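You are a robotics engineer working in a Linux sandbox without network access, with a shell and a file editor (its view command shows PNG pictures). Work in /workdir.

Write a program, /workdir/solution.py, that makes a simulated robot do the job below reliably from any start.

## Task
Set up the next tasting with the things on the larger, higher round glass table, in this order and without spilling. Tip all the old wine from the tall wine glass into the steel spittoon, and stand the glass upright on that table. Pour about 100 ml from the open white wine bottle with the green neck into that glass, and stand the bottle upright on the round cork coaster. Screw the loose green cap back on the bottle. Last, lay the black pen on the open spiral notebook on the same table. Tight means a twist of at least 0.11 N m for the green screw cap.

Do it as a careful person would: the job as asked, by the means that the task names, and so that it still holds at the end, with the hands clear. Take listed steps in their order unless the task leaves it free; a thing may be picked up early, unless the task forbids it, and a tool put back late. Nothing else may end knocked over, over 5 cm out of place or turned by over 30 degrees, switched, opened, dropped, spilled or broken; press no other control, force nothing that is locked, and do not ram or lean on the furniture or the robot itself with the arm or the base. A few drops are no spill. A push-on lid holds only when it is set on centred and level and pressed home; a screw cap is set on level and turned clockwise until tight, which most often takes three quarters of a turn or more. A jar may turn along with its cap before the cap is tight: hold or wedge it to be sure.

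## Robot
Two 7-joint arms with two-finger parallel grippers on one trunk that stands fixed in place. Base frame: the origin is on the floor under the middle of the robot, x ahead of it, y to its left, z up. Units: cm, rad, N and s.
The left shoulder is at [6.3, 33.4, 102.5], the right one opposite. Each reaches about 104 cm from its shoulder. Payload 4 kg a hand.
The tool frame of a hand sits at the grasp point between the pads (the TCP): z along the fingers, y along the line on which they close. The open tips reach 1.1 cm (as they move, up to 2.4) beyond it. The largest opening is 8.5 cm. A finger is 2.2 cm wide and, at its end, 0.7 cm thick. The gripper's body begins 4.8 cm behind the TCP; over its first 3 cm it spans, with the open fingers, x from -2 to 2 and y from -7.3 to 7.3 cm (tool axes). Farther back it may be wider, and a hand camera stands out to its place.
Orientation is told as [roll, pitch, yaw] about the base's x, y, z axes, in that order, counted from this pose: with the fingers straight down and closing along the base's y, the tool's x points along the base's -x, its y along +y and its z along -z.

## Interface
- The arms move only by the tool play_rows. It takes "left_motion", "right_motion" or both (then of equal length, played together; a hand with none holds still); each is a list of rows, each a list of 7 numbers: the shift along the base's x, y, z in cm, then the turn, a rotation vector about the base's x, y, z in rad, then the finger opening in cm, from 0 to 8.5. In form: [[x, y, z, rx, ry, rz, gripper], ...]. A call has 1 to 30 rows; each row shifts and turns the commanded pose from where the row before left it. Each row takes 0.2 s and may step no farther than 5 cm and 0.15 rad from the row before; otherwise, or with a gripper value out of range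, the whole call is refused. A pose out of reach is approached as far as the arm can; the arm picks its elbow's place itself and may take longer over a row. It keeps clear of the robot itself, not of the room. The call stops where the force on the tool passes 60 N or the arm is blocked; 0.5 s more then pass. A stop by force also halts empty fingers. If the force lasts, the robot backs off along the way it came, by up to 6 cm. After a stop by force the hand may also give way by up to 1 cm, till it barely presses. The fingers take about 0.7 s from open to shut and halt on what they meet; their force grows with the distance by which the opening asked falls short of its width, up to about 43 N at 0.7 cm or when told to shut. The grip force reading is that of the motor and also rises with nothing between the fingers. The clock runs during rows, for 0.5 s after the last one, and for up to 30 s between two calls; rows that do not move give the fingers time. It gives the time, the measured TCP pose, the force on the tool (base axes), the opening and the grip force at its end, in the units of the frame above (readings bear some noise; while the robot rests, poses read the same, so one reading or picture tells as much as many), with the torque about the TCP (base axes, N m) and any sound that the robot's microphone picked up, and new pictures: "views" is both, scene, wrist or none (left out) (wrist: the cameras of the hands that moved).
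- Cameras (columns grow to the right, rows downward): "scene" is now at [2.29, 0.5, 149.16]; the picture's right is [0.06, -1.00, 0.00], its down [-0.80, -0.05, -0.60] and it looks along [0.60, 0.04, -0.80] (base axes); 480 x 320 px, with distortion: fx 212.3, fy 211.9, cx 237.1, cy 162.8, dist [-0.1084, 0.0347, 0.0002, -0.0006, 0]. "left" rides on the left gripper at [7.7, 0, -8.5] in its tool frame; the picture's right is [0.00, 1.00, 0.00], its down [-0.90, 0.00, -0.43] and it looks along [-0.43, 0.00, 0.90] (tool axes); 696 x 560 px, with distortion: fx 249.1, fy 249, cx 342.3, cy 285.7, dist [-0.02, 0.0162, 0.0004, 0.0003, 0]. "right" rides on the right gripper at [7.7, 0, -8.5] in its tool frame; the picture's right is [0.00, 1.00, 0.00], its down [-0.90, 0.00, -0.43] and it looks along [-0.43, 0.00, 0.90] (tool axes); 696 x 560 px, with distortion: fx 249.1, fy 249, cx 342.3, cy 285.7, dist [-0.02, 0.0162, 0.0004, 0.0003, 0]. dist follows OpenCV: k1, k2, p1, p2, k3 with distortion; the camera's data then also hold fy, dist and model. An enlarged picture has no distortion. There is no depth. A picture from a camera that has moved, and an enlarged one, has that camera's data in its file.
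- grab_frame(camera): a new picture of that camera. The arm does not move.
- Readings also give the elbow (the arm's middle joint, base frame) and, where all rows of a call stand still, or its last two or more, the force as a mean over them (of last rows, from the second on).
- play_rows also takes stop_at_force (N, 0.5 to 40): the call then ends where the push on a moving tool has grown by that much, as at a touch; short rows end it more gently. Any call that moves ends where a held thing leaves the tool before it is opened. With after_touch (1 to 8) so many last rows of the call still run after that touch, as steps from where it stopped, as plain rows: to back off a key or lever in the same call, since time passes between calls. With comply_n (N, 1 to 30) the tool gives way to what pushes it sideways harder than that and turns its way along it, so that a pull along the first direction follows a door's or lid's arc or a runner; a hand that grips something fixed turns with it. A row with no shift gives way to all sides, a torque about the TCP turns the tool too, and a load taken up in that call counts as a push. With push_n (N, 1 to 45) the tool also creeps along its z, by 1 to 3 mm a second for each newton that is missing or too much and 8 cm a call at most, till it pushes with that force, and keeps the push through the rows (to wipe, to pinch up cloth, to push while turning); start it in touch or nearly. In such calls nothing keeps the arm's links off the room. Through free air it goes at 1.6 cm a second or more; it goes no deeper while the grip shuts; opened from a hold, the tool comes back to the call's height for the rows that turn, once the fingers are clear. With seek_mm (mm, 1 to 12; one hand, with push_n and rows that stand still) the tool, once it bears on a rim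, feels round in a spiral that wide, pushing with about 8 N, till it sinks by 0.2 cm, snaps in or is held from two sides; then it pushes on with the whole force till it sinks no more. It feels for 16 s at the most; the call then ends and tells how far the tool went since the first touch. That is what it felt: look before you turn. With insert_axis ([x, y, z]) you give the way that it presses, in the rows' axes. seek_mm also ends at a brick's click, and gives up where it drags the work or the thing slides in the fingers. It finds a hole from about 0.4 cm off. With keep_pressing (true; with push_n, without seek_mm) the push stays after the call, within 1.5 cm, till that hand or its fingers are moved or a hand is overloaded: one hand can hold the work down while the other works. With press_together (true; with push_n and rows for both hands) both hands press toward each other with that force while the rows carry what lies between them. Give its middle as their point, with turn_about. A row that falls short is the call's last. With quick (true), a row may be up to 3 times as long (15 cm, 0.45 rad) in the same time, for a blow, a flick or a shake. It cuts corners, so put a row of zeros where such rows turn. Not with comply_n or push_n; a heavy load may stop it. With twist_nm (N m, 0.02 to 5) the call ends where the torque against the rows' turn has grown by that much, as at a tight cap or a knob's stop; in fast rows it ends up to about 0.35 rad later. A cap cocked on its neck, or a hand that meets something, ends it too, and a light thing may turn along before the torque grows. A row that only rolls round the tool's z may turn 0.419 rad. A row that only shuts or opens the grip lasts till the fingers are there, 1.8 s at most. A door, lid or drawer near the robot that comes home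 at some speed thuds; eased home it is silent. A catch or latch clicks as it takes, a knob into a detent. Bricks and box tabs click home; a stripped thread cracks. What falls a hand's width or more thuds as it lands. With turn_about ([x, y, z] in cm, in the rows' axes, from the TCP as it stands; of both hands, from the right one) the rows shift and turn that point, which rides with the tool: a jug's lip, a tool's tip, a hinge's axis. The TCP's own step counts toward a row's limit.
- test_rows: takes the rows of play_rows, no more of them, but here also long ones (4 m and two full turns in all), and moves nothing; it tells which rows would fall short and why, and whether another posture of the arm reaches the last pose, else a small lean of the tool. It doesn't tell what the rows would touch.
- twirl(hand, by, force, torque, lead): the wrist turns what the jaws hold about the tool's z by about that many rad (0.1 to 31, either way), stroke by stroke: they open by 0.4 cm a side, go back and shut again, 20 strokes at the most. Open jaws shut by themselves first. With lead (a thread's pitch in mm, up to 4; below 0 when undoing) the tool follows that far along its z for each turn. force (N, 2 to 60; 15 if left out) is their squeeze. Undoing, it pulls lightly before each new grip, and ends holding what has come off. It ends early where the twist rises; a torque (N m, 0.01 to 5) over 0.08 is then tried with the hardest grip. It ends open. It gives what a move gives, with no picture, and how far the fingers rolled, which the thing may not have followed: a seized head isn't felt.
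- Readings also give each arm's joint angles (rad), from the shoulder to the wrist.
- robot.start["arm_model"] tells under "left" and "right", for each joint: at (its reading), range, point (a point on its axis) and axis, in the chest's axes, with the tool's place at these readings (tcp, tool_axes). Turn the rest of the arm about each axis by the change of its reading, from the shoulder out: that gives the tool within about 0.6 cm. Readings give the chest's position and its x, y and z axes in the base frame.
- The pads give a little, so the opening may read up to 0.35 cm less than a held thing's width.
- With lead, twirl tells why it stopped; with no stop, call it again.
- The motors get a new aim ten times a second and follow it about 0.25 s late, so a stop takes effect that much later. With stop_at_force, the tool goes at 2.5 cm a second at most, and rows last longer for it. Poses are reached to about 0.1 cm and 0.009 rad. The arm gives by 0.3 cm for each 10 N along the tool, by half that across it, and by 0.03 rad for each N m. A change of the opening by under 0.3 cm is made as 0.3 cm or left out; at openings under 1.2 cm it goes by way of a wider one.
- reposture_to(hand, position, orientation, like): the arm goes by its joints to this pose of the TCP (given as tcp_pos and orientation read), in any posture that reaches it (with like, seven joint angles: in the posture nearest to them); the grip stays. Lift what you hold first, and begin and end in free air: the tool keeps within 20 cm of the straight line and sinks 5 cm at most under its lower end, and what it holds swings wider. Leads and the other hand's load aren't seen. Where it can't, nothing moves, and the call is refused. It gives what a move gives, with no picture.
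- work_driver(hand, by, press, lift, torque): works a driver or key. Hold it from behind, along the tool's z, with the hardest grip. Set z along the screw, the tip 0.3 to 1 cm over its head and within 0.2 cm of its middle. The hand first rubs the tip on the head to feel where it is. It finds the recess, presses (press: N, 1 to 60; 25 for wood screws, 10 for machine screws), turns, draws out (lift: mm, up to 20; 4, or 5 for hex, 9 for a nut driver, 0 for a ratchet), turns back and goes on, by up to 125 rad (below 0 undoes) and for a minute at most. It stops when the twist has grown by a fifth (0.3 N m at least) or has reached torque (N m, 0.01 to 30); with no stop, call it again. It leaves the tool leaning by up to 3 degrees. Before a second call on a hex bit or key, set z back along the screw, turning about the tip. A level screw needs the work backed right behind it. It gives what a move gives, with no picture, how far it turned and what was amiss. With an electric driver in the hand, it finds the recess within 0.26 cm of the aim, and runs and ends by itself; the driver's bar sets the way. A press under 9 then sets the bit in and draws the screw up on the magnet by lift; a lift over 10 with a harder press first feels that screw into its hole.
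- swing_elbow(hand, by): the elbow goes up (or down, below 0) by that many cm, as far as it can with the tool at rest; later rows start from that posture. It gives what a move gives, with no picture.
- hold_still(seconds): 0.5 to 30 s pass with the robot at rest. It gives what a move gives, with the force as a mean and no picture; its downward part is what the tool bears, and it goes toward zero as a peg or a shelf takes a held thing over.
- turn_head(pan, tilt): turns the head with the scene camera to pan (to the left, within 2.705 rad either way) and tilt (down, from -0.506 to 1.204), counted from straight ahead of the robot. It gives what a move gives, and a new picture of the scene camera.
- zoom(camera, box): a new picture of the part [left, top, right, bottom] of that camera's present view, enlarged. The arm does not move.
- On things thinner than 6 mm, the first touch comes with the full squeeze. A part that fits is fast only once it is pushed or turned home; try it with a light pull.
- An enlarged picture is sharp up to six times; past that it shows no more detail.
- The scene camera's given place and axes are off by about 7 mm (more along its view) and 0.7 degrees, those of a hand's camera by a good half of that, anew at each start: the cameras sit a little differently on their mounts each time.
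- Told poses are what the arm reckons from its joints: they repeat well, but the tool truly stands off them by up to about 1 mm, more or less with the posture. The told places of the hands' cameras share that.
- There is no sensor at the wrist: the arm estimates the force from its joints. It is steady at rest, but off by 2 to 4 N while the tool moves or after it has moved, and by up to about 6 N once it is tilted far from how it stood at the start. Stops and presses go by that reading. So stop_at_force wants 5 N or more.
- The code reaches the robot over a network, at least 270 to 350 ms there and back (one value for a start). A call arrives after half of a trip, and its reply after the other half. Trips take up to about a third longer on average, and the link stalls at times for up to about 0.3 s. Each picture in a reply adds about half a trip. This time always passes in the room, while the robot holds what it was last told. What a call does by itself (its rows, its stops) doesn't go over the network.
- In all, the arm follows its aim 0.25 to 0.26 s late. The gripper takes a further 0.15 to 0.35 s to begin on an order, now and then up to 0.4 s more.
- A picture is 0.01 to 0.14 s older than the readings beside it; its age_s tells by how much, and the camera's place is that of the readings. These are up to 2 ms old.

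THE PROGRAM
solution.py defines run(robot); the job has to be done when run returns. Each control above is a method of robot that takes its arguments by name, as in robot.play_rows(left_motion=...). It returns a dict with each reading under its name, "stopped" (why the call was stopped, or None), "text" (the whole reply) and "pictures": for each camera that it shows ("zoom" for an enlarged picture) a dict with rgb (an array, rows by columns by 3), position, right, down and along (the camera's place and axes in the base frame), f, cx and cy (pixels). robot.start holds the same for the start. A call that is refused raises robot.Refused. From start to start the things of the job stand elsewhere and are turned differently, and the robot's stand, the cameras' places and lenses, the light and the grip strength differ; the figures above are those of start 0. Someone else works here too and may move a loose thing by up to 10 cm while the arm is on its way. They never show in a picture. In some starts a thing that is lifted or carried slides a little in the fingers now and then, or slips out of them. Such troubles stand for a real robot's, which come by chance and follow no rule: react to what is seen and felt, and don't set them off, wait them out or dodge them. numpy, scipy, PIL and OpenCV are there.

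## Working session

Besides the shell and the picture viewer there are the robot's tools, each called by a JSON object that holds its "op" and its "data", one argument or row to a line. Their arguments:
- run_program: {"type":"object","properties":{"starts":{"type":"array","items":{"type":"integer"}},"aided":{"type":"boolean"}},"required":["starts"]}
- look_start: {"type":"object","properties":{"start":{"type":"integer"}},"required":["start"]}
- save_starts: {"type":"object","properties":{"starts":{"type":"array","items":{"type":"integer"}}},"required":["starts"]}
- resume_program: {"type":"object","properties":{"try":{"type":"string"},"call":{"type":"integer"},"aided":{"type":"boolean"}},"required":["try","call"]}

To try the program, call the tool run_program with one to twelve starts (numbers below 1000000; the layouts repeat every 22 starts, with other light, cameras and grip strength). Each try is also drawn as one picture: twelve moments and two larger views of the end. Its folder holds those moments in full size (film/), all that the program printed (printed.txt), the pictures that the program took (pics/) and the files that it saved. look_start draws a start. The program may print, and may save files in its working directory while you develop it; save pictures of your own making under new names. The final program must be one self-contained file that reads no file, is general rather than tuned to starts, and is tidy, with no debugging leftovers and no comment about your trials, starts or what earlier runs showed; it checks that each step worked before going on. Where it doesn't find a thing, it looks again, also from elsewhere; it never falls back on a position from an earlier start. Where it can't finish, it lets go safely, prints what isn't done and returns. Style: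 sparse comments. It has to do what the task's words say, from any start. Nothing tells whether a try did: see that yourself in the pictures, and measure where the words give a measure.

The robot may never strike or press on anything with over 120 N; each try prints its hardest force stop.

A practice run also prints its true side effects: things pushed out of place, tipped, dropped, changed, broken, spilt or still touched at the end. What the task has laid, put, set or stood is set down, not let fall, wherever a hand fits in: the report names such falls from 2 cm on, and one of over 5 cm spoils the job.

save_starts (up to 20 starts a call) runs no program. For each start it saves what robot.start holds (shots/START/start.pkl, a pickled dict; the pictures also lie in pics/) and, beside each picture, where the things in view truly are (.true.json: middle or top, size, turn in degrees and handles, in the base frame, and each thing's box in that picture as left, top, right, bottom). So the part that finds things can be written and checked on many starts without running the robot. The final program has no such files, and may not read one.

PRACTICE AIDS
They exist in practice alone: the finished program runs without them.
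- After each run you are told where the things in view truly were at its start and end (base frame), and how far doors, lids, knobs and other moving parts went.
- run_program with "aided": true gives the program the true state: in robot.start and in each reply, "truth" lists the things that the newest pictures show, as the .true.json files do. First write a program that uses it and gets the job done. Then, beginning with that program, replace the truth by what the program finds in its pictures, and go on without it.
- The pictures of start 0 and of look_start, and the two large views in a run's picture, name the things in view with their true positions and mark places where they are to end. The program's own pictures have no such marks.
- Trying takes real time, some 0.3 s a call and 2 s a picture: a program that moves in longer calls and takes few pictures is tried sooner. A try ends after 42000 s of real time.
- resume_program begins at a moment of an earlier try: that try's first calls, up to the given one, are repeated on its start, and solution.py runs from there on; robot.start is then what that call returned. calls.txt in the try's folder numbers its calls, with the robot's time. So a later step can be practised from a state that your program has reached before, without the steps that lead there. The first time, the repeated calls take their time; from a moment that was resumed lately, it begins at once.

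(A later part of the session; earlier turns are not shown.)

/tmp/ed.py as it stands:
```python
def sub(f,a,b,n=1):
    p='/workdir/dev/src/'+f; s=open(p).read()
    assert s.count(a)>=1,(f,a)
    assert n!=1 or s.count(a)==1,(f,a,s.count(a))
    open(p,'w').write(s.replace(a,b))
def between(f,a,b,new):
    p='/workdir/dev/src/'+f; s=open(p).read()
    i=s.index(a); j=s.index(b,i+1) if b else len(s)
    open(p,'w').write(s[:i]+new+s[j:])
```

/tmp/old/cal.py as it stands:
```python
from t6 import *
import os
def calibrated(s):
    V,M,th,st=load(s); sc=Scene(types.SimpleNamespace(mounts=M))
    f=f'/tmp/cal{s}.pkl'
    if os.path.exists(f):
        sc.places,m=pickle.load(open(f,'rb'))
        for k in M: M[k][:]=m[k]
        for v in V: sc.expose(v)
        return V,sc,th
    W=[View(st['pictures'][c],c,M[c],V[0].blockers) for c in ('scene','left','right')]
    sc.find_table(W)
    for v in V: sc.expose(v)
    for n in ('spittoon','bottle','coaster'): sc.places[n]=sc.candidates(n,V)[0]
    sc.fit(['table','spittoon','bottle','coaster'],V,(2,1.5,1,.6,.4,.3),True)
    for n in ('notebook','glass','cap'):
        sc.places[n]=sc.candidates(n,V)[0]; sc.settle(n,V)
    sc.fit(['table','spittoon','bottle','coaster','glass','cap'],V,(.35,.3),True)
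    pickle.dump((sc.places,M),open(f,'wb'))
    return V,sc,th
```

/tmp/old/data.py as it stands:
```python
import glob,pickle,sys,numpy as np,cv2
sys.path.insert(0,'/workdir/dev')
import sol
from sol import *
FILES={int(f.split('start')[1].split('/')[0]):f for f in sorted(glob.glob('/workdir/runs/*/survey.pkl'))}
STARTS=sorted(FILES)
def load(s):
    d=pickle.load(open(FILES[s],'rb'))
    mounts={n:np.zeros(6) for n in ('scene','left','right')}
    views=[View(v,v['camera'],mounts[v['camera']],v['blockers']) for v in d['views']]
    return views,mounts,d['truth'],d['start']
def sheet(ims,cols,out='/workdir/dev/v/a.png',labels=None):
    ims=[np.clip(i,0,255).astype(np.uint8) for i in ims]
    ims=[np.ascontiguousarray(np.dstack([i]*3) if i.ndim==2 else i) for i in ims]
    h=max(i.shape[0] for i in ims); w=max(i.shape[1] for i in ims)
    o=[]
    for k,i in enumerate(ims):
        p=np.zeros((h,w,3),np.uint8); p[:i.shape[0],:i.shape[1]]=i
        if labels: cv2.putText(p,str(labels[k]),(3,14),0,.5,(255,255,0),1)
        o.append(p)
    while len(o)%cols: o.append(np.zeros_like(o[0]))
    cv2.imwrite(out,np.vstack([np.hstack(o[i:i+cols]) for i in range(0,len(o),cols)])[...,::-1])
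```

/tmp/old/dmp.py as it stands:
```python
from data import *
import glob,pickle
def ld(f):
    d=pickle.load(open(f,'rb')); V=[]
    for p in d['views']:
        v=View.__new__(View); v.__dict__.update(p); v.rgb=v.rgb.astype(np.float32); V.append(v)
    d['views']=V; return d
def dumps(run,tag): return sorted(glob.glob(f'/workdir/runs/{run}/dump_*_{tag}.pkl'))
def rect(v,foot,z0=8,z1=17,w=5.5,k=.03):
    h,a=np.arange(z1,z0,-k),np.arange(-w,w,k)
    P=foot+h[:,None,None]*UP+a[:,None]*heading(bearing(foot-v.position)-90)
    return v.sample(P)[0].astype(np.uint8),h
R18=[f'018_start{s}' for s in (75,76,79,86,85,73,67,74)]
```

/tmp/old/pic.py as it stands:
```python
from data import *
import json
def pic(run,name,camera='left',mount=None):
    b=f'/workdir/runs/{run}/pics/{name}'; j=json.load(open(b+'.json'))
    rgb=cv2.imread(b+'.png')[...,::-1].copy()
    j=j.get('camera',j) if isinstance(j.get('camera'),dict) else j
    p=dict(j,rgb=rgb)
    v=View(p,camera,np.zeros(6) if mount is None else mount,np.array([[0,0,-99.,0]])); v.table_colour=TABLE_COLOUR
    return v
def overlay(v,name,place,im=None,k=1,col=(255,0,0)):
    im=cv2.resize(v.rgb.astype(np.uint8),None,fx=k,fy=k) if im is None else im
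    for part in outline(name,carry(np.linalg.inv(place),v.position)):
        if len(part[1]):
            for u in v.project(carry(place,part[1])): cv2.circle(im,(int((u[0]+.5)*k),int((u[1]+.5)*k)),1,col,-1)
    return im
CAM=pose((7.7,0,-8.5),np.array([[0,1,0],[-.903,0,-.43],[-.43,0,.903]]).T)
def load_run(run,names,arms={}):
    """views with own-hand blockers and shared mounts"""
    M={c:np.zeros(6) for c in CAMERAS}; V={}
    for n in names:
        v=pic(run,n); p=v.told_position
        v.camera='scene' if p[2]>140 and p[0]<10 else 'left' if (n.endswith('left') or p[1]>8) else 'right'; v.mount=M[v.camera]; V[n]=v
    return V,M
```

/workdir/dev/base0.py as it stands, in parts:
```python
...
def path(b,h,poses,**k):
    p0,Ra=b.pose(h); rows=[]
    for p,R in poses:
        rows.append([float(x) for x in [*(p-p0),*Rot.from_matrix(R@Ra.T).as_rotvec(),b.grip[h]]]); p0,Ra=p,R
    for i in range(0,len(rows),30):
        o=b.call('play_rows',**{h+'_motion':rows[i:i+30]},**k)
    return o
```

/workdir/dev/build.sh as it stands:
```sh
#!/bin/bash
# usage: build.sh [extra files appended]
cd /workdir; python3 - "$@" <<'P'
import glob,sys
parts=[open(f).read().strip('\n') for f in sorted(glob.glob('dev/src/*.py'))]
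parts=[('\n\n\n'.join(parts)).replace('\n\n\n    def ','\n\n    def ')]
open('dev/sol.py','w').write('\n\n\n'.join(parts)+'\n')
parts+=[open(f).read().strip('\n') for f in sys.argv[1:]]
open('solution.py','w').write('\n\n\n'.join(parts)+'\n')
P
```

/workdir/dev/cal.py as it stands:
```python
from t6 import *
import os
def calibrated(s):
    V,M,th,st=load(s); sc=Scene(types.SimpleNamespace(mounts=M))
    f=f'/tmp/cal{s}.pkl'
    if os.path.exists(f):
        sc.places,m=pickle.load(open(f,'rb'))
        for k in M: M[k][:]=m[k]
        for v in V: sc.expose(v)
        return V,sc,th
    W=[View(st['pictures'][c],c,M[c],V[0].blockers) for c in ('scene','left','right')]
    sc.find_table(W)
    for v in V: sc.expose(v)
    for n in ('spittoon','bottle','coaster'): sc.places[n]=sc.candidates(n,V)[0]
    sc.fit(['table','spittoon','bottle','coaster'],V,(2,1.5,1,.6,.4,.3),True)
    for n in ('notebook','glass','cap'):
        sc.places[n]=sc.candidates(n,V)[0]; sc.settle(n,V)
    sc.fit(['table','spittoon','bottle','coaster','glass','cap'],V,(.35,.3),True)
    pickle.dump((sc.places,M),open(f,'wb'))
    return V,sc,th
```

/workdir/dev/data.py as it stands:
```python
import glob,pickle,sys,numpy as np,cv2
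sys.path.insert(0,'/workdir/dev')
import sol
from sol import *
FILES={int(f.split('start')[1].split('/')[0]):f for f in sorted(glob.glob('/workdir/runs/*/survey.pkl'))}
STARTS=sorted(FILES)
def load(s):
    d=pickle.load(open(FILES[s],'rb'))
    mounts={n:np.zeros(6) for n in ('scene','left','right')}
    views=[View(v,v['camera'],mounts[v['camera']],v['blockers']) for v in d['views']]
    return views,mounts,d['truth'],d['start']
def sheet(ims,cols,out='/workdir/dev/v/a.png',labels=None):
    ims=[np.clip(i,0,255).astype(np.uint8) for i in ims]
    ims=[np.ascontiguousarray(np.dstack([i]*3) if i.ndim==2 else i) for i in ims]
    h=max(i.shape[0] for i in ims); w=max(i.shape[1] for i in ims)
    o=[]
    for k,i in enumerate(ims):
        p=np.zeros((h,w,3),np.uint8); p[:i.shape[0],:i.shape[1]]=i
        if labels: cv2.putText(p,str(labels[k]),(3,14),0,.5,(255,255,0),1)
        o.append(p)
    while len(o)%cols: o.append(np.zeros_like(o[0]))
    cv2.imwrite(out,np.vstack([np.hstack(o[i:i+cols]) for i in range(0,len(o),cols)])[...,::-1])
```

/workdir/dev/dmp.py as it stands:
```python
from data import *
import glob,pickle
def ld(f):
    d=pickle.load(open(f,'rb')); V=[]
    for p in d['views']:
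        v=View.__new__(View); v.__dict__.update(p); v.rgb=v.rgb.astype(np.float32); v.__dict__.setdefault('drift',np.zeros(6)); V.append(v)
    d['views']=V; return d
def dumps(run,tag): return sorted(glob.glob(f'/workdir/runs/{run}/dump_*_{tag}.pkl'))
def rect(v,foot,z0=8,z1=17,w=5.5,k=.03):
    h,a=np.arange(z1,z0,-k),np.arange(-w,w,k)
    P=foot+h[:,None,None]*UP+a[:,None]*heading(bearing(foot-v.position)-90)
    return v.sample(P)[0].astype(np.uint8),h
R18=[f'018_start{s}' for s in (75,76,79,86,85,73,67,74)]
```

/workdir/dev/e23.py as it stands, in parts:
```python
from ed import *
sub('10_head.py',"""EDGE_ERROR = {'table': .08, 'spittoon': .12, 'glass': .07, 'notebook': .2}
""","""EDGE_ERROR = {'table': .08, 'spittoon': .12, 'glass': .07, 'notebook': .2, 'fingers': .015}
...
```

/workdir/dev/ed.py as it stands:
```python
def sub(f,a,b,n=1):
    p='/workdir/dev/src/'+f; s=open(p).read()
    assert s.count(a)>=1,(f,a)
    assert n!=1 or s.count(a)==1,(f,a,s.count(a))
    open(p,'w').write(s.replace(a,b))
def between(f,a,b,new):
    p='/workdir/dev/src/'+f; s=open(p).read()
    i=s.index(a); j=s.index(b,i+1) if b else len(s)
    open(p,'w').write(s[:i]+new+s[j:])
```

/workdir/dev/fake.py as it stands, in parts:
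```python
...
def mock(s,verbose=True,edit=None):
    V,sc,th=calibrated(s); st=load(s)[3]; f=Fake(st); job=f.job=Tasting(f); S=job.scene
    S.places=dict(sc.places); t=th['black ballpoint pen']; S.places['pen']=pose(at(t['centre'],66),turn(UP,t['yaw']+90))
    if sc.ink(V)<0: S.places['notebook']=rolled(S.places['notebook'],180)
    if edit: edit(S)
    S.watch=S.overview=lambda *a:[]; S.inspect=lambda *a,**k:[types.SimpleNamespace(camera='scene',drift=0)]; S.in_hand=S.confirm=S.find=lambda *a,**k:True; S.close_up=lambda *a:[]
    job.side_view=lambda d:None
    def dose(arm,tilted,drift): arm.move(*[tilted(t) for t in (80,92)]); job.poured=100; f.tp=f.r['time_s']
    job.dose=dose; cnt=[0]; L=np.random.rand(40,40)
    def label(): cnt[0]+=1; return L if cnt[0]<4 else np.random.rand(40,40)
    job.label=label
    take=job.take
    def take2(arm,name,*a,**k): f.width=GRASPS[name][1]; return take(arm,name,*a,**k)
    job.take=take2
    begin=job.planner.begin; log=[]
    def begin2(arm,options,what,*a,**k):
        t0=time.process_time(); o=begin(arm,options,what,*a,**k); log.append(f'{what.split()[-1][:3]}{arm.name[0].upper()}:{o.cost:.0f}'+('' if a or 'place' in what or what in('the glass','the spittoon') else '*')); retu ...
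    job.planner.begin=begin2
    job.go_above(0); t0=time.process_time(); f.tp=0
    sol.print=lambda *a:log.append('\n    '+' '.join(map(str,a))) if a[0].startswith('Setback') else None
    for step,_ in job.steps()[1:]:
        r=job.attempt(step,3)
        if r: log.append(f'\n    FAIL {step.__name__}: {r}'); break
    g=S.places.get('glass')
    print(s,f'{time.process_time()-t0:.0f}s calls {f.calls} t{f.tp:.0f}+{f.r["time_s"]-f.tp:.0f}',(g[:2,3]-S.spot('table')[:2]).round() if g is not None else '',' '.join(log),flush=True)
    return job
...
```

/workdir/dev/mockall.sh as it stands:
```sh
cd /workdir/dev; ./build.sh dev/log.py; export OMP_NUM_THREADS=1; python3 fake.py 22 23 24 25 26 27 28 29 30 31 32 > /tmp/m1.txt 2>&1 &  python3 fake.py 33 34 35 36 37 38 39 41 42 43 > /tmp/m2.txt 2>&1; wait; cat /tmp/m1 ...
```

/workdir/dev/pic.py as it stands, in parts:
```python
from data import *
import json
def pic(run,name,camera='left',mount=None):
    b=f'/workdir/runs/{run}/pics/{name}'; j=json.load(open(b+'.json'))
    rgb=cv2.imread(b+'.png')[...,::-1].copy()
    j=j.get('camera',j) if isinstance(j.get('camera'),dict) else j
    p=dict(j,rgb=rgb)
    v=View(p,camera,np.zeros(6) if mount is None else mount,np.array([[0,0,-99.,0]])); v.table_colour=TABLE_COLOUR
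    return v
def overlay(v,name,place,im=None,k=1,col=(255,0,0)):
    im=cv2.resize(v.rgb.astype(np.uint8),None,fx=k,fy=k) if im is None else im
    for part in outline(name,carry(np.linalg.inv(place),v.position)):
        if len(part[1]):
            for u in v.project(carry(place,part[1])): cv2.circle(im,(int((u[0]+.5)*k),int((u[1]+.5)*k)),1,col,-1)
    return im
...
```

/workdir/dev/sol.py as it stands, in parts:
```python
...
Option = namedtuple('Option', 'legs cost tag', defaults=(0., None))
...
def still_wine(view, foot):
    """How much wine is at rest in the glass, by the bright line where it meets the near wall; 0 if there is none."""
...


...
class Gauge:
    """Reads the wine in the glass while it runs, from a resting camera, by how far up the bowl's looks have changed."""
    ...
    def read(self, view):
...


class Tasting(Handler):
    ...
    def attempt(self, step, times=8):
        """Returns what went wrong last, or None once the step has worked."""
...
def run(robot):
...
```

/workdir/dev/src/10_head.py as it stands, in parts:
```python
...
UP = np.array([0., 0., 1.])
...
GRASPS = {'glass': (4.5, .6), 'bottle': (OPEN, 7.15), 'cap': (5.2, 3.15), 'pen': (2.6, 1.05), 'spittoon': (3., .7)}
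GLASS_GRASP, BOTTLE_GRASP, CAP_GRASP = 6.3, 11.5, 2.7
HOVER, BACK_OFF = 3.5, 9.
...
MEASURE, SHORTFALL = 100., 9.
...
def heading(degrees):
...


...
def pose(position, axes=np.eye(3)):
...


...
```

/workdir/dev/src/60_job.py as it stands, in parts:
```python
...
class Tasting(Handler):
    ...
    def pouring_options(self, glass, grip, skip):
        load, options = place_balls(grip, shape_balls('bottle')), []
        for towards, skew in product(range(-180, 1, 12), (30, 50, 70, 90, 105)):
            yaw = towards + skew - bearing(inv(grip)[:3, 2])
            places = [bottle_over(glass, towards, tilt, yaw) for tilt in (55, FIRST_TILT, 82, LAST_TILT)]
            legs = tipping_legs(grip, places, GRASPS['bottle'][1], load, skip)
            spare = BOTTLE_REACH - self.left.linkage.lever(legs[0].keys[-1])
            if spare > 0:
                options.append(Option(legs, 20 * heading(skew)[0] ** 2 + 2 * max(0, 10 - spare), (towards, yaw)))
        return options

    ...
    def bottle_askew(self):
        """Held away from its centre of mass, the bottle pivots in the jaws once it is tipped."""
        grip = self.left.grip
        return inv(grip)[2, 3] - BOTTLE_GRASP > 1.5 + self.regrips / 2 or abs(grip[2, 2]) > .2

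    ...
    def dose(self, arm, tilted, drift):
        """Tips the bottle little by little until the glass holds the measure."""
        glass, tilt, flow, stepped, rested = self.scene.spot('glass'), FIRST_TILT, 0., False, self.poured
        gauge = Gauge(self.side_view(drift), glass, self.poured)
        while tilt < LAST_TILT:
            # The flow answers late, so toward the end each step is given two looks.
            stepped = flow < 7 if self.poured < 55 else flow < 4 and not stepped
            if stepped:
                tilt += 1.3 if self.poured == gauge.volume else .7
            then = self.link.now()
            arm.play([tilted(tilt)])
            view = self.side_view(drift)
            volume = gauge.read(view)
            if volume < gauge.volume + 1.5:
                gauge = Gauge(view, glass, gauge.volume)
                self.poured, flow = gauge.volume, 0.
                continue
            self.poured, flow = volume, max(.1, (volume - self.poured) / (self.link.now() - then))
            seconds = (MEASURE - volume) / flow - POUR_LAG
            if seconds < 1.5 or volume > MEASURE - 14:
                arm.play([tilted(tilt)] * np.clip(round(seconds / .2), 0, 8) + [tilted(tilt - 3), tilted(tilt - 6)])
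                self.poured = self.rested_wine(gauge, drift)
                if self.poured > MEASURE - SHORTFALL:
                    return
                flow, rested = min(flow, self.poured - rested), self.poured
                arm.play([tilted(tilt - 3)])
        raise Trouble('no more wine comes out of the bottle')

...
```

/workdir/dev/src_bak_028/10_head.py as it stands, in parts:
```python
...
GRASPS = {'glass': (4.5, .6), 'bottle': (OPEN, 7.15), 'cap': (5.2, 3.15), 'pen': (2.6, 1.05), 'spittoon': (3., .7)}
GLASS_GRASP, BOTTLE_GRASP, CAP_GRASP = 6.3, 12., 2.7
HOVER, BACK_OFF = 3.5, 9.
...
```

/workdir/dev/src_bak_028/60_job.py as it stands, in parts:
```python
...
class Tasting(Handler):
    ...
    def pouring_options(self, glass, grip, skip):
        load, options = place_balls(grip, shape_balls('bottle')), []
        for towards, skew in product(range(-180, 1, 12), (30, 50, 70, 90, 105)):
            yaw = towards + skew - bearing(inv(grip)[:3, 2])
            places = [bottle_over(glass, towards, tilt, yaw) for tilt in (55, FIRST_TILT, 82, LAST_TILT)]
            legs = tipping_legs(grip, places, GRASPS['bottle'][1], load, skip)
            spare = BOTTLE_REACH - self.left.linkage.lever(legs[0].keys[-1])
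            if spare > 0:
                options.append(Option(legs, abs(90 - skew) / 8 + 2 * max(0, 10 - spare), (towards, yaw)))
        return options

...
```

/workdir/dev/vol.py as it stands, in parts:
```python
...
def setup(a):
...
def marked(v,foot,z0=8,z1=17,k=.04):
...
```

```bash
cd /workdir/dev; python3 seq.py 028_start144:42.2,-17.1 027_start141:31.1,-5.4; cat t_dose.py; grep -n "" ../runs/028_start144/calls.txt | sed -n 92,140p | cut -d: -f2 | tr '\n' ';'
```

```text
# runs dose() against a toy pour, to catch slips in the code
from data import *
import types
def trial(seed):
    r=np.random.default_rng(seed); S=types.SimpleNamespace(t=0.,v=0.,tilt=72.,aim=72.,q=0.,hist=[72.]*5,n=0); t0=r.uniform(78,89); k=r.uniform(.1,.25)
    def adv(dt):
        for _ in range(int(round(dt/.1))):
            S.hist.append(S.aim); ex=(S.hist[-5]-t0)*40-S.v; S.q+=(k*max(0,ex)-S.q)*.1/(.8 if ex>0 else .25); S.v+=S.q*.1; S.t+=.1
    class A:
        def play(s,p):
            adv(.2)
            for x in p: S.aim=x; adv(.2)
            adv(.8)
        def wait(s,x): adv(x+.8)
    class G:
        def __init__(s,v,f,vol): s.volume=vol
        def read(s,v): return max(s.volume,v[0]+r.normal(.5,.5)*v[1])
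    J=Tasting.__new__(Tasting); J.poured=0.; J.left=A(); J.scene=types.SimpleNamespace(spot=lambda n:0); J.link=types.SimpleNamespace(now=lambda:S.t)
    def sv(d): adv(.1); o=(S.v,S.q); adv(.2); S.n+=1; return o
    J.side_view=sv; sol.Gauge=G; sol.still_wine=lambda v,f: v[0] if r.random()<.7 and v[0]>5 else 0.; sol.faint_wine=lambda v,f,g:g
    J.dose(J.left,lambda x:x,0); adv(2); return S.v,S.n
R=np.array([trial(s) for s in range(400)]); print('toy pour: ml',np.percentile(R[:,0],[0,5,50,95,100]).round(),'views',np.percentile(R[:,1],[5,50,100]))
92 162.7 s play_rows;93 163.1 s zoom;94 164.3 s play_rows;95 164.7 s zoom;96 165.9 s play_rows;97 166.3 s zoom;98 167.5 s play_rows;99 167.9 s zoom;100 169.1 s play_rows;101 169.5 s zoom;102 170.8 s play_rows;103 171.1 s zoom;104 172.4 s play_rows;105 172.7 s zoom;106 174.0 s play_rows;107 174.4 s zoom;108 175.6 s play_rows;109 176.0 s zoom;110 177.2 s play_rows;111 177.6 s zoom;112 178.9 s play_rows;113 179.2 s zoom;114 180.5 s play_rows;115 180.8 s zoom;116 182.1 s play_rows;117 182.5 s zoom;118 183.7 s play_rows;119 184.1 s zoom;120 185.4 s play_rows;121 185.8 s zoom;122 187.0 s play_rows;123 187.3 s zoom;124 188.8 s play_rows;125 190.7 s hold_still;126 191.0 s zoom;127 192.3 s play_rows;128 193.4 s play_rows;129 193.8 s zoom;130 195.2 s play_rows;131 197.1 s hold_still;132 197.4 s zoom;133 201.9 s play_rows;134 202.3 s zoom;135 202.8 s grab_frame;136 203.4 s grab_frame;137 204.3 s test_rows;138 208.8 s play_rows;139 209.2 s zoom;140 209.8 s grab_frame;Traceback (most recent call last):
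  File "/workdir/dev/seq.py", line 5, in <module>
    exec(open('vol.py').read().split('ims=[];lab=[]')[0].split('import os')[1])
    ~~~~^^^^^^^^^^^^^^^^^^^^^^^^^^^^^^^^^^^^^^^^^^^^^^^^^^^^^^^^^^^^^^^^^^^^^^^
  File "<string>", line 33
    
    ^
IndentationError: expected an indented block after 'if' statement on line 32
```

View /workdir/dev/v/a.png

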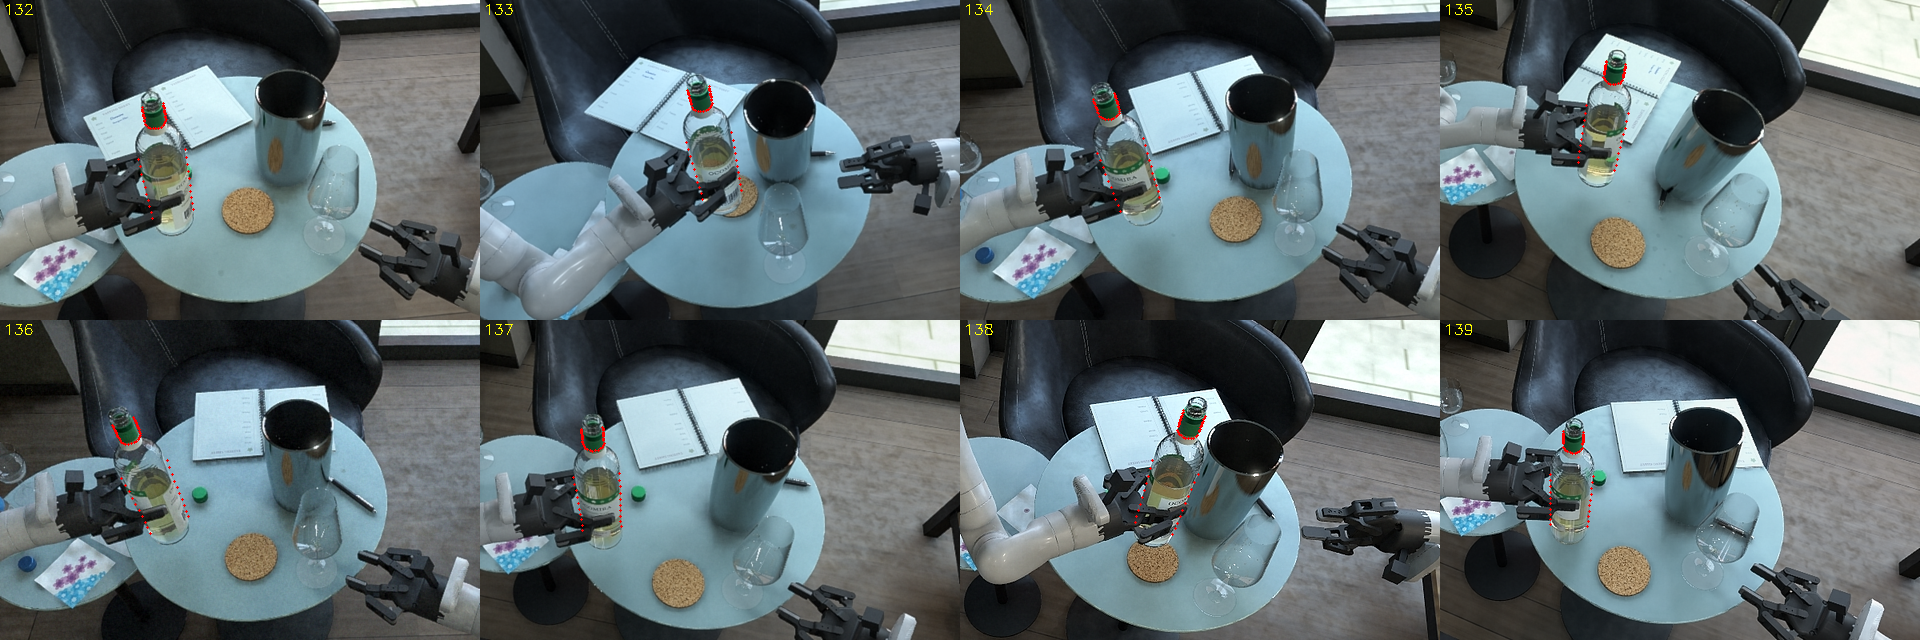

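```bash
cd /workdir/dev; cat > /tmp/e.py <<'E'
import sys; sys.path.insert(0,'/workdir/dev')
from ed import *
sub('60_job.py',"options.append(Option(legs, 20 * heading(skew)[0] ** 2 + 2 * max(0, 10 - spare), (towards, yaw)))","options.append(Option(legs, abs(90 - skew) / 8 + 2 * max(0, 10 - spare), (towards, yaw)))")
sub('10_head.py',"GLASS_GRASP, BOTTLE_GRASP, CAP_GRASP = 6.3, 11.5, 2.7","GLASS_GRASP, BOTTLE_GRASP, CAP_GRASP = 6.3, 12., 2.7")
sub('60_job.py',"BOTTLE_GRASP > 1.5 + self.regrips / 2","BOTTLE_GRASP > 1.2 + self.regrips / 2")
E
python3 /tmp/e.py; ./build.sh; cat vol.py; sed -i "s/^exec(open('vol.py').*/from vol import sides/" seq.py; python3 seq.py 028_start144:42.2,-17.1 027_start141:31.1,-5.4
```

```text
# usage: vol.py run:x,y ...   level in the last side view of the pour and in later pictures from the same camera pose.
# The camera's error is fitted anew on the whole-glass picture, with the glass at its true place.
from pic import *
from dmp import rect
import os
def sides(run):
    names=sorted(f[:-5] for f in os.listdir(f'/workdir/runs/{run}/pics') if f.endswith(('zoom.json','right.json')))
    J=[json.load(open(f'/workdir/runs/{run}/pics/{n}.json')) for n in names]
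    P=np.array([j['position'] for j in J]); F=np.array([j['f'] for j in J])
    cnt=[(norm(P-p,axis=1)<.15).sum()*(79<p[2]<83) for p in P]; p=P[np.argmax(cnt)]
    same=[i for i in range(len(J)) if norm(P[i]-p)<.3]
    f=np.median(F[same]); S=[i for i in same if abs(F[i]-f)<.012*f]
    runs=np.split(S,np.flatnonzero(np.diff([int(names[i][:3]) for i in S])>8)+1); S=max(runs,key=len)
    whole=[i for i in same if i<S[0]][-2]
    return names[whole],[names[i] for i in S],[names[i] for i in same if i>S[-1]]
def setup(a):
    run,xy=a.split(':'); foot=at([float(t) for t in xy.split(',')],66)
    W,S,L=sides(run); w=pic(run,W,'right')
    best=None; sol.DRIFT['right']=np.array([.3,.3,.7,.008,.008,.008])
    fwd=w.told_axes@unit(foot+12*UP-w.told_position)
    for dx,dy,dz in product((-.35,0,.35),(-.35,0,.35),(-1.2,-.6,0,.6,1.2)):
        w.drift[:]=(*(np.array([dx,dy,0])+dz*fwd),0,0,0)
        P={'glass':pose(foot)}; pr={'glass':(P['glass'],(.03,.03,0,0,0,0))}
        for reach in (.5,.3,.2,.2): adjust([Sighting(w,'glass',P['glass'],reach,())],P,pr)
        s=Sighting(w,'glass',P['glass'],.5,()); o,f=s.edges(); sc=np.mean((f&(abs(o)<.08))*np.where(s.part==2,2,1))
        if best is None or sc>best[0]: best=sc,P['glass'],w.drift.copy()
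    V=[pic(run,s,'right') for s in S+L]
    for v in V+[w]: v.drift=best[2]
    return run,S,V[:len(S)],best[1][:3,3],w,best[0],L,V[len(S):]
def marked(v,foot,z0=8,z1=17,k=.04):
    im,h=rect(v,foot,z0,z1,5.2,k); im=im.copy(); D=apart(v.position,foot); e=v.position[2]-foot[2]; c=int(5.2/k)
    for vol in (50,80,100,120):
        L=np.interp(vol,VOLUMES,LEVELS); r=np.interp(L,LEVELS,RADII); z=e-(e-L)*D/(D-r); y=int((z1-z)/k)
        cv2.line(im,(c-8,y),(c+8,y),(255,0,0) if vol==100 else (0,255,255),1)
    return im
if __name__=='__main__':
    ims=[];lab=[]
    for a in sys.argv[1:]:
        run,S,V,foot,w,sc,L,VL=setup(a); v=V[-1]; g=Gauge(V[0],foot,0.).read(v)
        late=[(n,x) for n,x in zip(L,VL) if n.endswith('right')][:3]
        print(run,'fit %.2f'%sc,'line %.0f faint %.0f'%(still_wine(v,foot),faint_wine(v,foot,g)),'later',[round(still_wine(x,foot)) for n,x in late],open(f'/workdir/runs/{run}/printed.txt').read().strip()[-32:])
        ims.append(marked(v,foot)); lab.append(run[4:]+' %.0f'%still_wine(v,foot))
        if late: ims.append(marked(late[-1][1],foot)); lab.append('later %.0f'%still_wine(late[-1][1],foot))
    sheet(ims,min(len(ims),6),labels=lab)Traceback (most recent call last):
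  File "/workdir/dev/seq.py", line 29, in <module>
    run,S,V,foot,w=setup(a); G=Gauge(V[0],foot,0.)
                   ~~~~~^^^
  File "/workdir/dev/seq.py", line 8, in setup
    W,S=sides(run); w=pic(run,W,'right')
    ^^^
ValueError: too many values to unpack (expected 2)
```

View /workdir/dev/v/a.png

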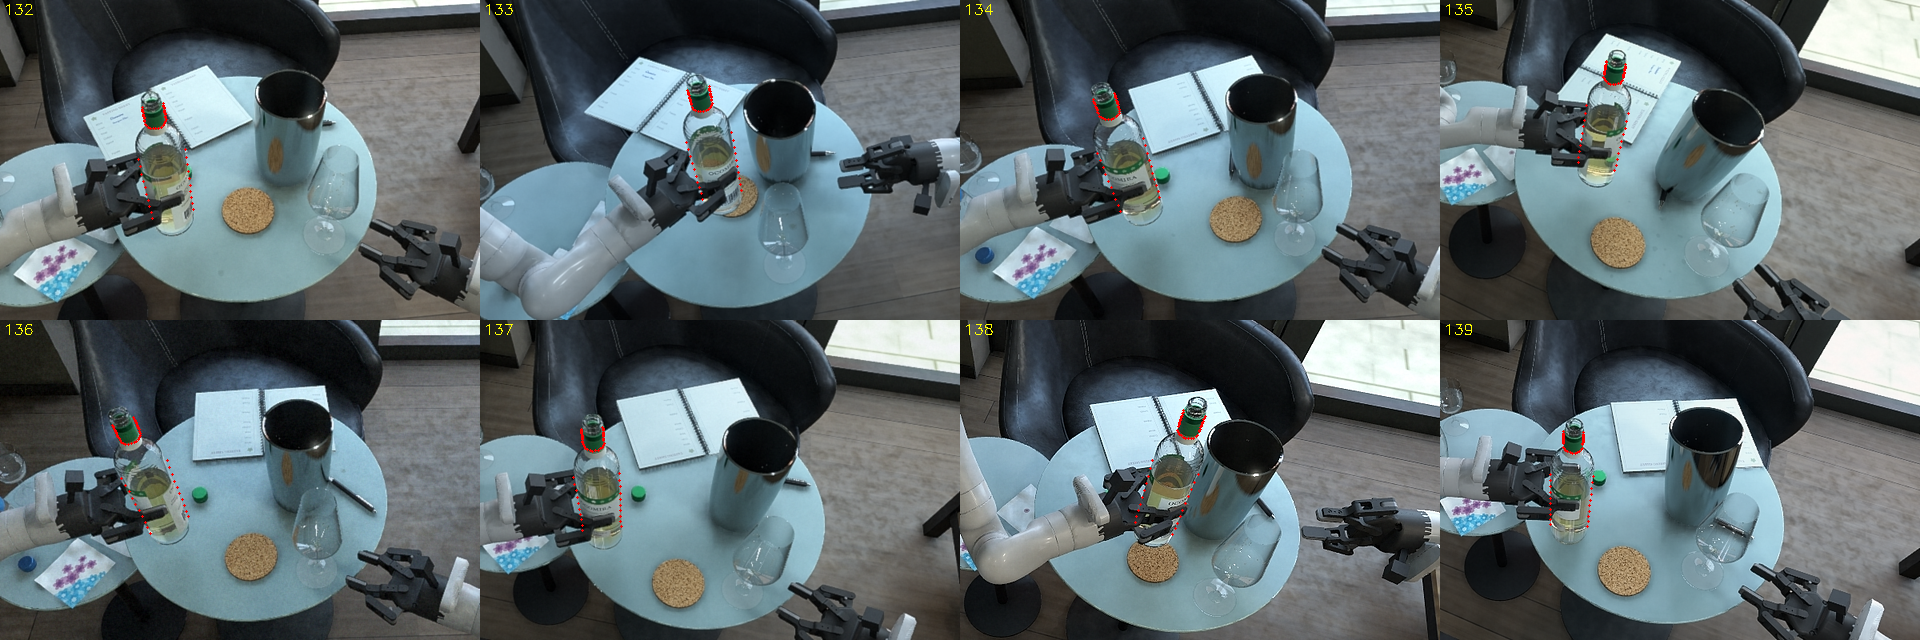

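```bash
cd /workdir/dev; cat > seq.py <<'E'
# usage: seq.py run:x,y ...  the last side views of the pour
from vol import *
n=int(os.environ.get('N',12)); ims=[];lab=[]
for a in sys.argv[1:]:
    run,S,V,foot,*_=setup(a); G=Gauge(V[0],foot,0.)
    for s,v in list(zip(S,V))[-n:]:
        ims.append(marked(v,foot)); lab.append(f'{run[-3:]} {s[:3]} g{G.read(v):.0f} l{still_wine(v,foot):.0f}')
sheet(ims,6,labels=lab)
E
python3 seq.py 028_start144:42.2,-17.1 027_start141:31.1,-5.4 && echo done
```

```text
done
```

View /workdir/dev/v/a.png

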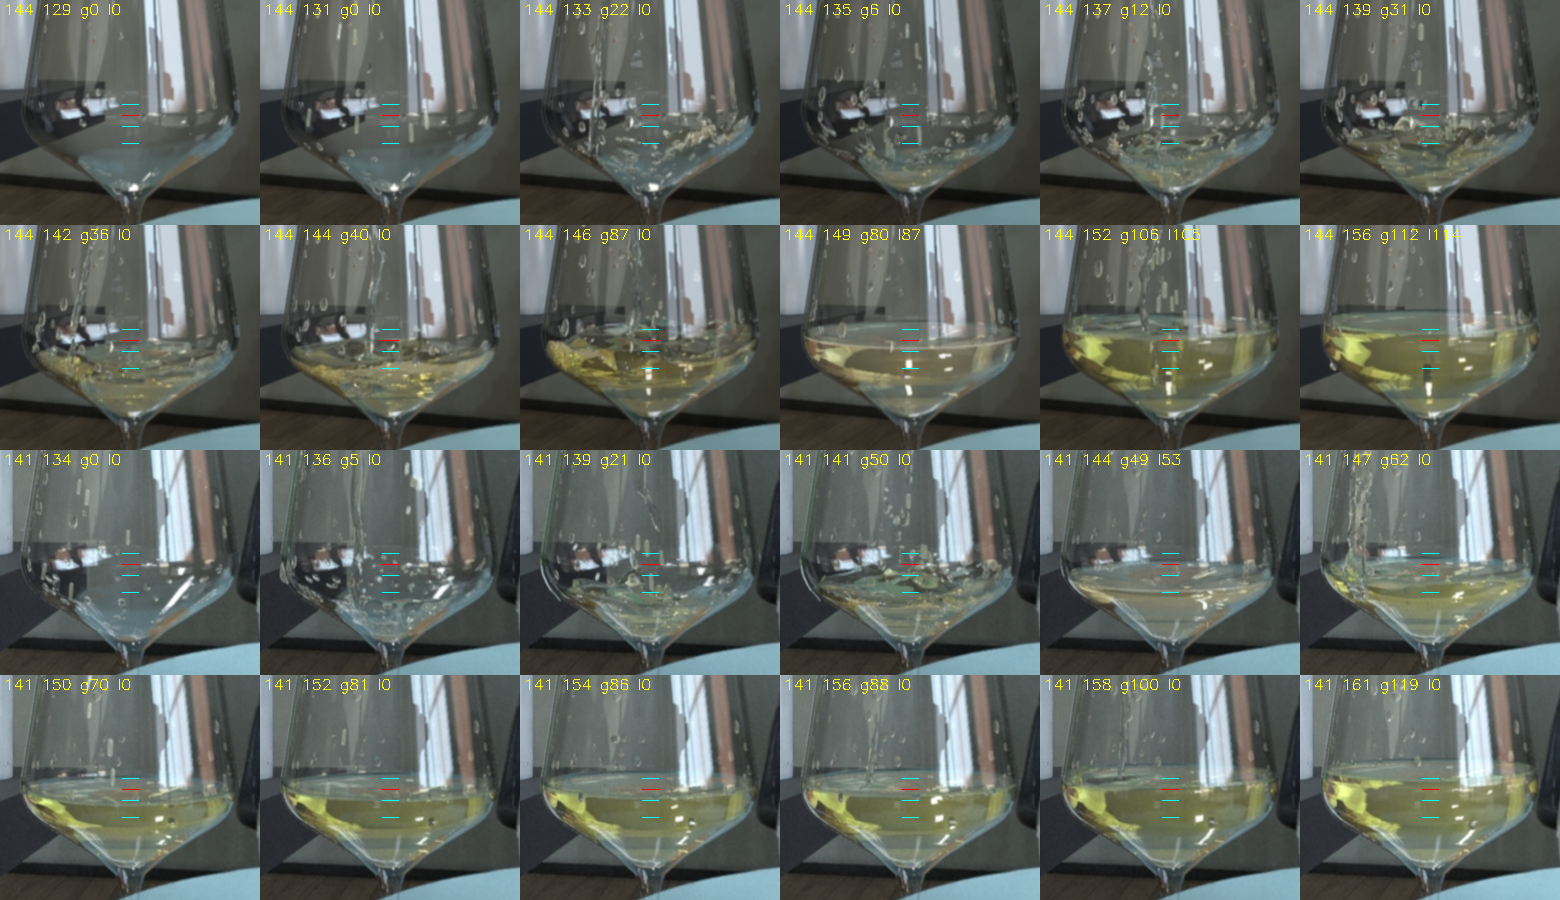

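```bash
cd /workdir/dev; sed -e 's/k=r.uniform(.1,.25)/k=r.uniform(.1,.4)/; s/k\*max(0,ex)-S.q/k*max(0,ex)*(max(0,ex)\/40)**.5-S.q/; s/r.normal(.5,.5)\*v\[1\]/r.normal(.5,.7)*v[1]/; s/range(400)/range(1500)/; s/\[0,5,50,95,100\]/[0,1,5,50,95,99,100]/' t_dose.py > t_dose2.py; python3 t_dose.py; python3 t_dose2.py
cat > /tmp/e.py <<'E'
import sys; sys.path.insert(0,'/workdir/dev')
from ed import *
sub('60_job.py',"""                flow, rested = min(flow, self.poured - rested), self.poured
""","""                if self.poured > MEASURE - 30:
                    tilt -= min(1.4, flow / 10)
                flow, rested = min(flow, self.poured - rested), self.poured
""")
E
python3 /tmp/e.py; ./build.sh; python3 t_dose.py; python3 t_dose2.py
```

```text
toy pour: ml [ 91.  92.  97. 105. 111.] views [16. 21. 28.]
toy pour: ml [ 91.  91.  92.  97. 108. 113. 123.] views [15. 20. 29.]
toy pour: ml [ 91.  91.  96. 102. 105.] views [16. 22. 33.]
toy pour: ml [ 91.  91.  91.  96. 105. 109. 119.] views [15. 22. 35.]
```

```bash
cd /workdir/dev; python3 - <<'E'
s=open('fake.py').read()
if 'SLIDE' not in s:
    s=s.replace("    job.side_view=lambda d:None\n","""    job.side_view=lambda d:None
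    import os; when=int(os.environ.get('SLIDE',0)); seen=[0]
    def in_hand(arm,*a,**k):
        if arm.held=='bottle':
            seen[0]+=1
            if seen[0]==when: arm.grip=arm.grip@pose(-3.5*UP)
        return True
    S.in_hand=in_hand
""").replace("job.attempt(step,3)","job.attempt(step,4)")
    open('fake.py','w').write(s)
E
SLIDE=1 bash mockall.sh | grep -v "put down for a new grip.$" | sed 's/    Setback: the bottle had slid in the fingers and was put down for a new grip./   >>/' | cut -c1-130; echo ======; SLIDE=2 bash mockall.sh | sed 's/    Setback: the bottle had slid in the fingers and was put down for a new grip./   >>/' | cut -c1-110; ./build.sh
```

```text
22 9s calls 84 t145+140 [-15. -15.] glaR:0 spiR:33 glaR:8 botL:0 botL:16 
   >> botL:0 glaR:21 glaL:61 botL:0 capL:21 botL:174 penR:94 notR:26
23 10s calls 98 t138+172 [-21.  -6.] glaR:0 spiR:40 glaR:3 botL:0 botL:16 
   >> botL:0 glaR:11 glaL:58 botL:23 capL:23 botL:174 spiR:9 spiR:10 penR:85 notR:17 spiR:2 spiR:4
24 11s calls 91 t143+152 [-16. -14.] glaR:0 spiR:33 glaR:24 botL:0 botL:16 
   >> botL:0 glaR:20 glaL:63 botL:0 capL:21 botL:174 spiR:5 spiR:5 penL:108 notL:15
25 11s calls 99 t138+174 [-15. -15.] glaR:0 spiR:44 glaR:10 botL:0 botL:16 
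   >> botL:0 glaR:20 glaL:61 botL:1 capL:21 botL:174 spiR:7 spiR:8 penL:93 notL:9 spiR:0 spiR:0
26 11s calls 85 t143+149 [-18. -12.] glaR:0 spiR:33 glaR:18 botL:0 botL:16 
   >> botL:0 glaR:11 glaL:64 botL:0 capL:21 botL:174 penL:69 notL:10
27 9s calls 83 t143+138 [-18. -12.] glaR:0 spiR:33 glaR:24 botL:0 botL:16 
   >> botL:0 glaR:11 glaL:66 botL:0 capL:21 botL:174 penR:69 notR:12
28 7s calls 83 t142+138 [-15. -15.] glaR:0 spiR:33 glaR:8 botL:0 botL:16 
   >> botL:0 glaR:22 glaL:61 botL:1 capL:21 botL:174 penR:88 notR:13
29 10s calls 103 t136+193 [-16. -14.] glaR:0 spiR:53 glaR:29 botL:0 botL:16 
   >> botL:0 glaR:14 glaL:69 botL:0 capL:21 botL:174 spiR:5 spiR:5 penL:77 notL:15 spiR:0 spiR:0
30 8s calls 84 t147+138 [-19. -10.] glaR:0 spiR:33 glaR:14 botL:18 botL:16 
   >> botL:2 glaR:11 glaL:65 botL:1 capL:21 botL:174 penR:69 notR:10
31 8s calls 83 t148+139 [-12.  -8.] glaR:0 spiR:33 glaR:73 botL:0 botL:16 
   >> botL:0 glaR:11 glaL:69 botL:2 capL:21 botL:174 penR:69 notR:9
32 8s calls 84 t144+141 [-15. -12.] glaR:5 spiR:33 glaR:88 botL:19 botL:17 
   >> botL:8 glaR:11 glaL:77 botL:2 capL:21 botL:174 penR:71 notR:9
33 13s calls 86 t145+151 [-20.  -8.] glaR:0 spiR:33 glaR:29 botL:15 botL:16 
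   >> botL:13 glaR:11 glaL:60 botL:4 capL:21 botL:174 penR:68 notR:10
34 10s calls 92 t138+163 [-18. -12.] glaR:0 spiR:33 glaR:5 botL:0 botL:16 
   >> botL:0 glaR:13 glaL:60 botL:1 capL:21 botL:174 spiR:3 spiR:3 penR:95 notR:18
35 12s calls 86 t155+142 [-18. -12.] glaR:7 spiR:33 glaR:42 botL:2 botL:16 
   >> botL:0 glaR:11 glaL:72 botL:1 capL:21 botL:174 penL:75 notL:9
36 10s calls 84 t143+144 [-15. -15.] glaR:0 spiR:33 glaR:31 botL:0 botL:16 
   >> botL:0 glaR:24 glaL:61 botL:1 capL:21 botL:174 penR:116 notR:15
37 10s calls 84 t145+139 [-19. -10.] glaR:0 spiR:34 glaR:10 botL:0 botL:16 
   >> botL:0 glaR:11 glaL:59 botL:0 capL:21 botL:174 penR:74 notR:11
38 9s calls 83 t144+137 [-19. -10.] glaR:0 spiR:33 glaR:19 botL:0 botL:16 
   >> botL:0 glaR:11 glaL:63 botL:0 capL:21 botL:174 penR:75 notR:16
39 9s calls 84 t145+148 [-19. -10.] glaR:2 spiR:33 glaR:8 botL:0 botL:16 
   >> botL:0 glaR:11 glaL:59 botL:1 capL:21 botL:174 penR:71 notR:72
41 9s calls 93 t164+150 [-19.  -3.] spiR:23 spiR:33 glaR:0 spiR:34 glaR:1 botL:2 botL:16 
   >> botL:2 glaR:11 glaL:58 botL:27 capL:21 botL:174 penR:76 notR:10
42 8s calls 84 t142+143 [-16. -14.] glaR:0 spiR:34 glaR:48 botL:0 botL:16 
   >> botL:0 glaR:11 glaL:70 botL:1 capL:21 botL:174 penL:70 notL:9
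43 9s calls 88 t142+160 [-15. -15.] glaR:0 spiR:33 glaR:16 botL:0 botL:16 
   >> botL:0 glaR:14 glaL:64 botL:0 capL:21 botL:174 penR:109 notR:35
======
22 9s calls 90 t170+141 [-15. -15.] glaR:0 spiR:33 glaR:8 botL:0 glaR:21 glaL:61 
    Setback: the bottle has slid in the fingers. botL:19 
   >> botL:0 glaR:20 glaL:61 botL:0 capL:21 botL:174 penR:94 notR:26
23 9s calls 101 t148+173 [-21.  -6.] glaR:0 spiR:40 glaR:3 botL:0 glaR:11 glaL:58 
    Setback: the bottle has slid in the fingers. botL:18 
   >> botL:0 glaR:11 glaL:58 botL:23 capL:23 botL:174 spiR:9 spiR:10 penR:85 notR:17 spiR:2 spiR:4
24 10s calls 95 t159+151 [-16. -14.] glaR:0 spiR:33 glaR:24 botL:0 glaR:20 glaL:63 
    Setback: the bottle has slid in the fingers. botL:17 
   >> botL:0 glaR:20 glaL:63 botL:0 capL:21 botL:174 spiR:5 spiR:5 penL:108 notL:15
25 9s calls 103 t153+174 [-15. -15.] glaR:0 spiR:44 glaR:10 botL:0 glaR:20 glaL:61 
    Setback: the bottle has slid in the fingers. botL:17 
   >> botL:0 glaR:20 glaL:61 botL:1 capL:21 botL:174 spiR:7 spiR:8 penL:93 notL:9 spiR:0 spiR:0
26 8s calls 89 t151+148 [-18. -12.] glaR:0 spiR:33 glaR:18 botL:0 glaR:11 glaL:64 
    Setback: the bottle has slid in the fingers. botL:17 
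   >> botL:0 glaR:11 glaL:64 botL:0 capL:21 botL:174 penL:69 notL:9
27 8s calls 86 t154+138 [-18. -12.] glaR:0 spiR:33 glaR:24 botL:0 glaR:11 glaL:66 
    Setback: the bottle has slid in the fingers. botL:16 
   >> botL:0 glaR:11 glaL:66 botL:1 capL:21 botL:174 penR:69 notR:12
28 8s calls 88 t162+134 [-15. -15.] glaR:0 spiR:33 glaR:8 botL:0 glaR:22 glaL:61 
    Setback: the bottle has slid in the fingers. botL:18 
   >> botL:0 glaR:20 glaL:61 botL:1 capL:21 botL:174 penR:88 notR:13
29 10s calls 106 t143+193 [-16. -14.] glaR:0 spiR:53 glaR:29 botL:0 glaR:14 glaL:69 
    Setback: the bottle has slid in the fingers. botL:17 
   >> botL:0 glaR:14 glaL:69 botL:0 capL:21 botL:174 spiR:5 spiR:5 penL:77 notL:14 spiR:0 spiR:0
30 8s calls 88 t155+140 [-19. -10.] glaR:0 spiR:33 glaR:14 botL:18 glaR:11 glaL:65 
    Setback: the bottle has slid in the fingers. botL:18 
   >> botL:0 glaR:11 glaL:65 botL:1 capL:21 botL:174 penR:69 notR:10
31 9s calls 86 t153+141 [-12.  -8.] glaR:0 spiR:33 glaR:73 botL:0 glaR:11 glaL:69 
    Setback: the bottle has slid in the fingers. botL:17 
   >> botL:2 glaR:11 glaL:71 botL:1 capL:21 botL:174 penR:69 notR:9
32 8s calls 87 t152+141 [-15. -12.] glaR:5 spiR:33 glaR:88 botL:19 glaR:11 glaL:77 
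    Setback: the bottle has slid in the fingers. botL:18 
   >> botL:0 glaR:11 glaL:77 botL:3 capL:21 botL:174 penR:71 notR:9
33 12s calls 88 t158+150 [-20.  -8.] glaR:0 spiR:33 glaR:29 botL:15 glaR:11 glaL:60 
    Setback: the bottle has slid in the fingers. botL:19 
   >> botL:10 glaR:11 glaL:64 botL:9 capL:21 botL:174 penR:68 notR:10
34 9s calls 95 t145+163 [-18. -12.] glaR:0 spiR:33 glaR:5 botL:0 glaR:13 glaL:60 
    Setback: the bottle has slid in the fingers. botL:17 
   >> botL:0 glaR:13 glaL:61 botL:1 capL:21 botL:174 spiR:3 spiR:3 penR:95 notR:18
35 11s calls 90 t163+145 [-18. -12.] glaR:7 spiR:33 glaR:42 botL:2 glaR:11 glaL:72 
    Setback: the bottle has slid in the fingers. botL:17 
   >> botL:0 glaR:11 glaL:72 botL:1 capL:21 botL:174 penL:75 notL:9
36 8s calls 88 t159+146 [-15. -15.] glaR:0 spiR:33 glaR:31 botL:0 glaR:24 glaL:61 
    Setback: the bottle has slid in the fingers. botL:18 
   >> botL:0 glaR:20 glaL:61 botL:1 capL:21 botL:174 penR:116 notR:15
37 9s calls 87 t156+138 [-19. -10.] glaR:0 spiR:34 glaR:10 botL:0 glaR:11 glaL:59 
    Setback: the bottle has slid in the fingers. botL:18 
   >> botL:0 glaR:11 glaL:60 botL:0 capL:21 botL:174 penR:74 notR:11
38 9s calls 86 t152+136 [-19. -10.] glaR:0 spiR:33 glaR:19 botL:0 glaR:11 glaL:63 
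    Setback: the bottle has slid in the fingers. botL:18 
   >> botL:1 glaR:11 glaL:63 botL:1 capL:21 botL:174 penR:75 notR:16
39 9s calls 87 t154+148 [-19. -10.] glaR:2 spiR:33 glaR:8 botL:0 glaR:11 glaL:59 
    Setback: the bottle has slid in the fingers. botL:17 
   >> botL:0 glaR:11 glaL:60 botL:1 capL:21 botL:174 penR:71 notR:72
41 9s calls 96 t170+147 [-19.  -3.] spiR:23 spiR:33 glaR:0 spiR:34 glaR:1 botL:2 glaR:11 glaL:58 
    Setback: the bottle has slid in the fingers. botL:17 
   >> botL:9 glaR:11 glaL:58 botL:25 capL:21 botL:174 penR:76 notR:14
42 8s calls 88 t159+139 [-16. -14.] glaR:0 spiR:34 glaR:48 botL:0 glaR:11 glaL:70 
    Setback: the bottle has slid in the fingers. botL:17 
   >> botL:0 glaR:11 glaL:70 botL:1 capL:21 botL:174 penL:70 notL:9
43 9s calls 91 t150+160 [-15. -15.] glaR:0 spiR:33 glaR:16 botL:0 glaR:14 glaL:64 
    Setback: the bottle has slid in the fingers. botL:17 
   >> botL:0 glaR:14 glaL:64 botL:0 capL:21 botL:174 penR:109 notR:35
```

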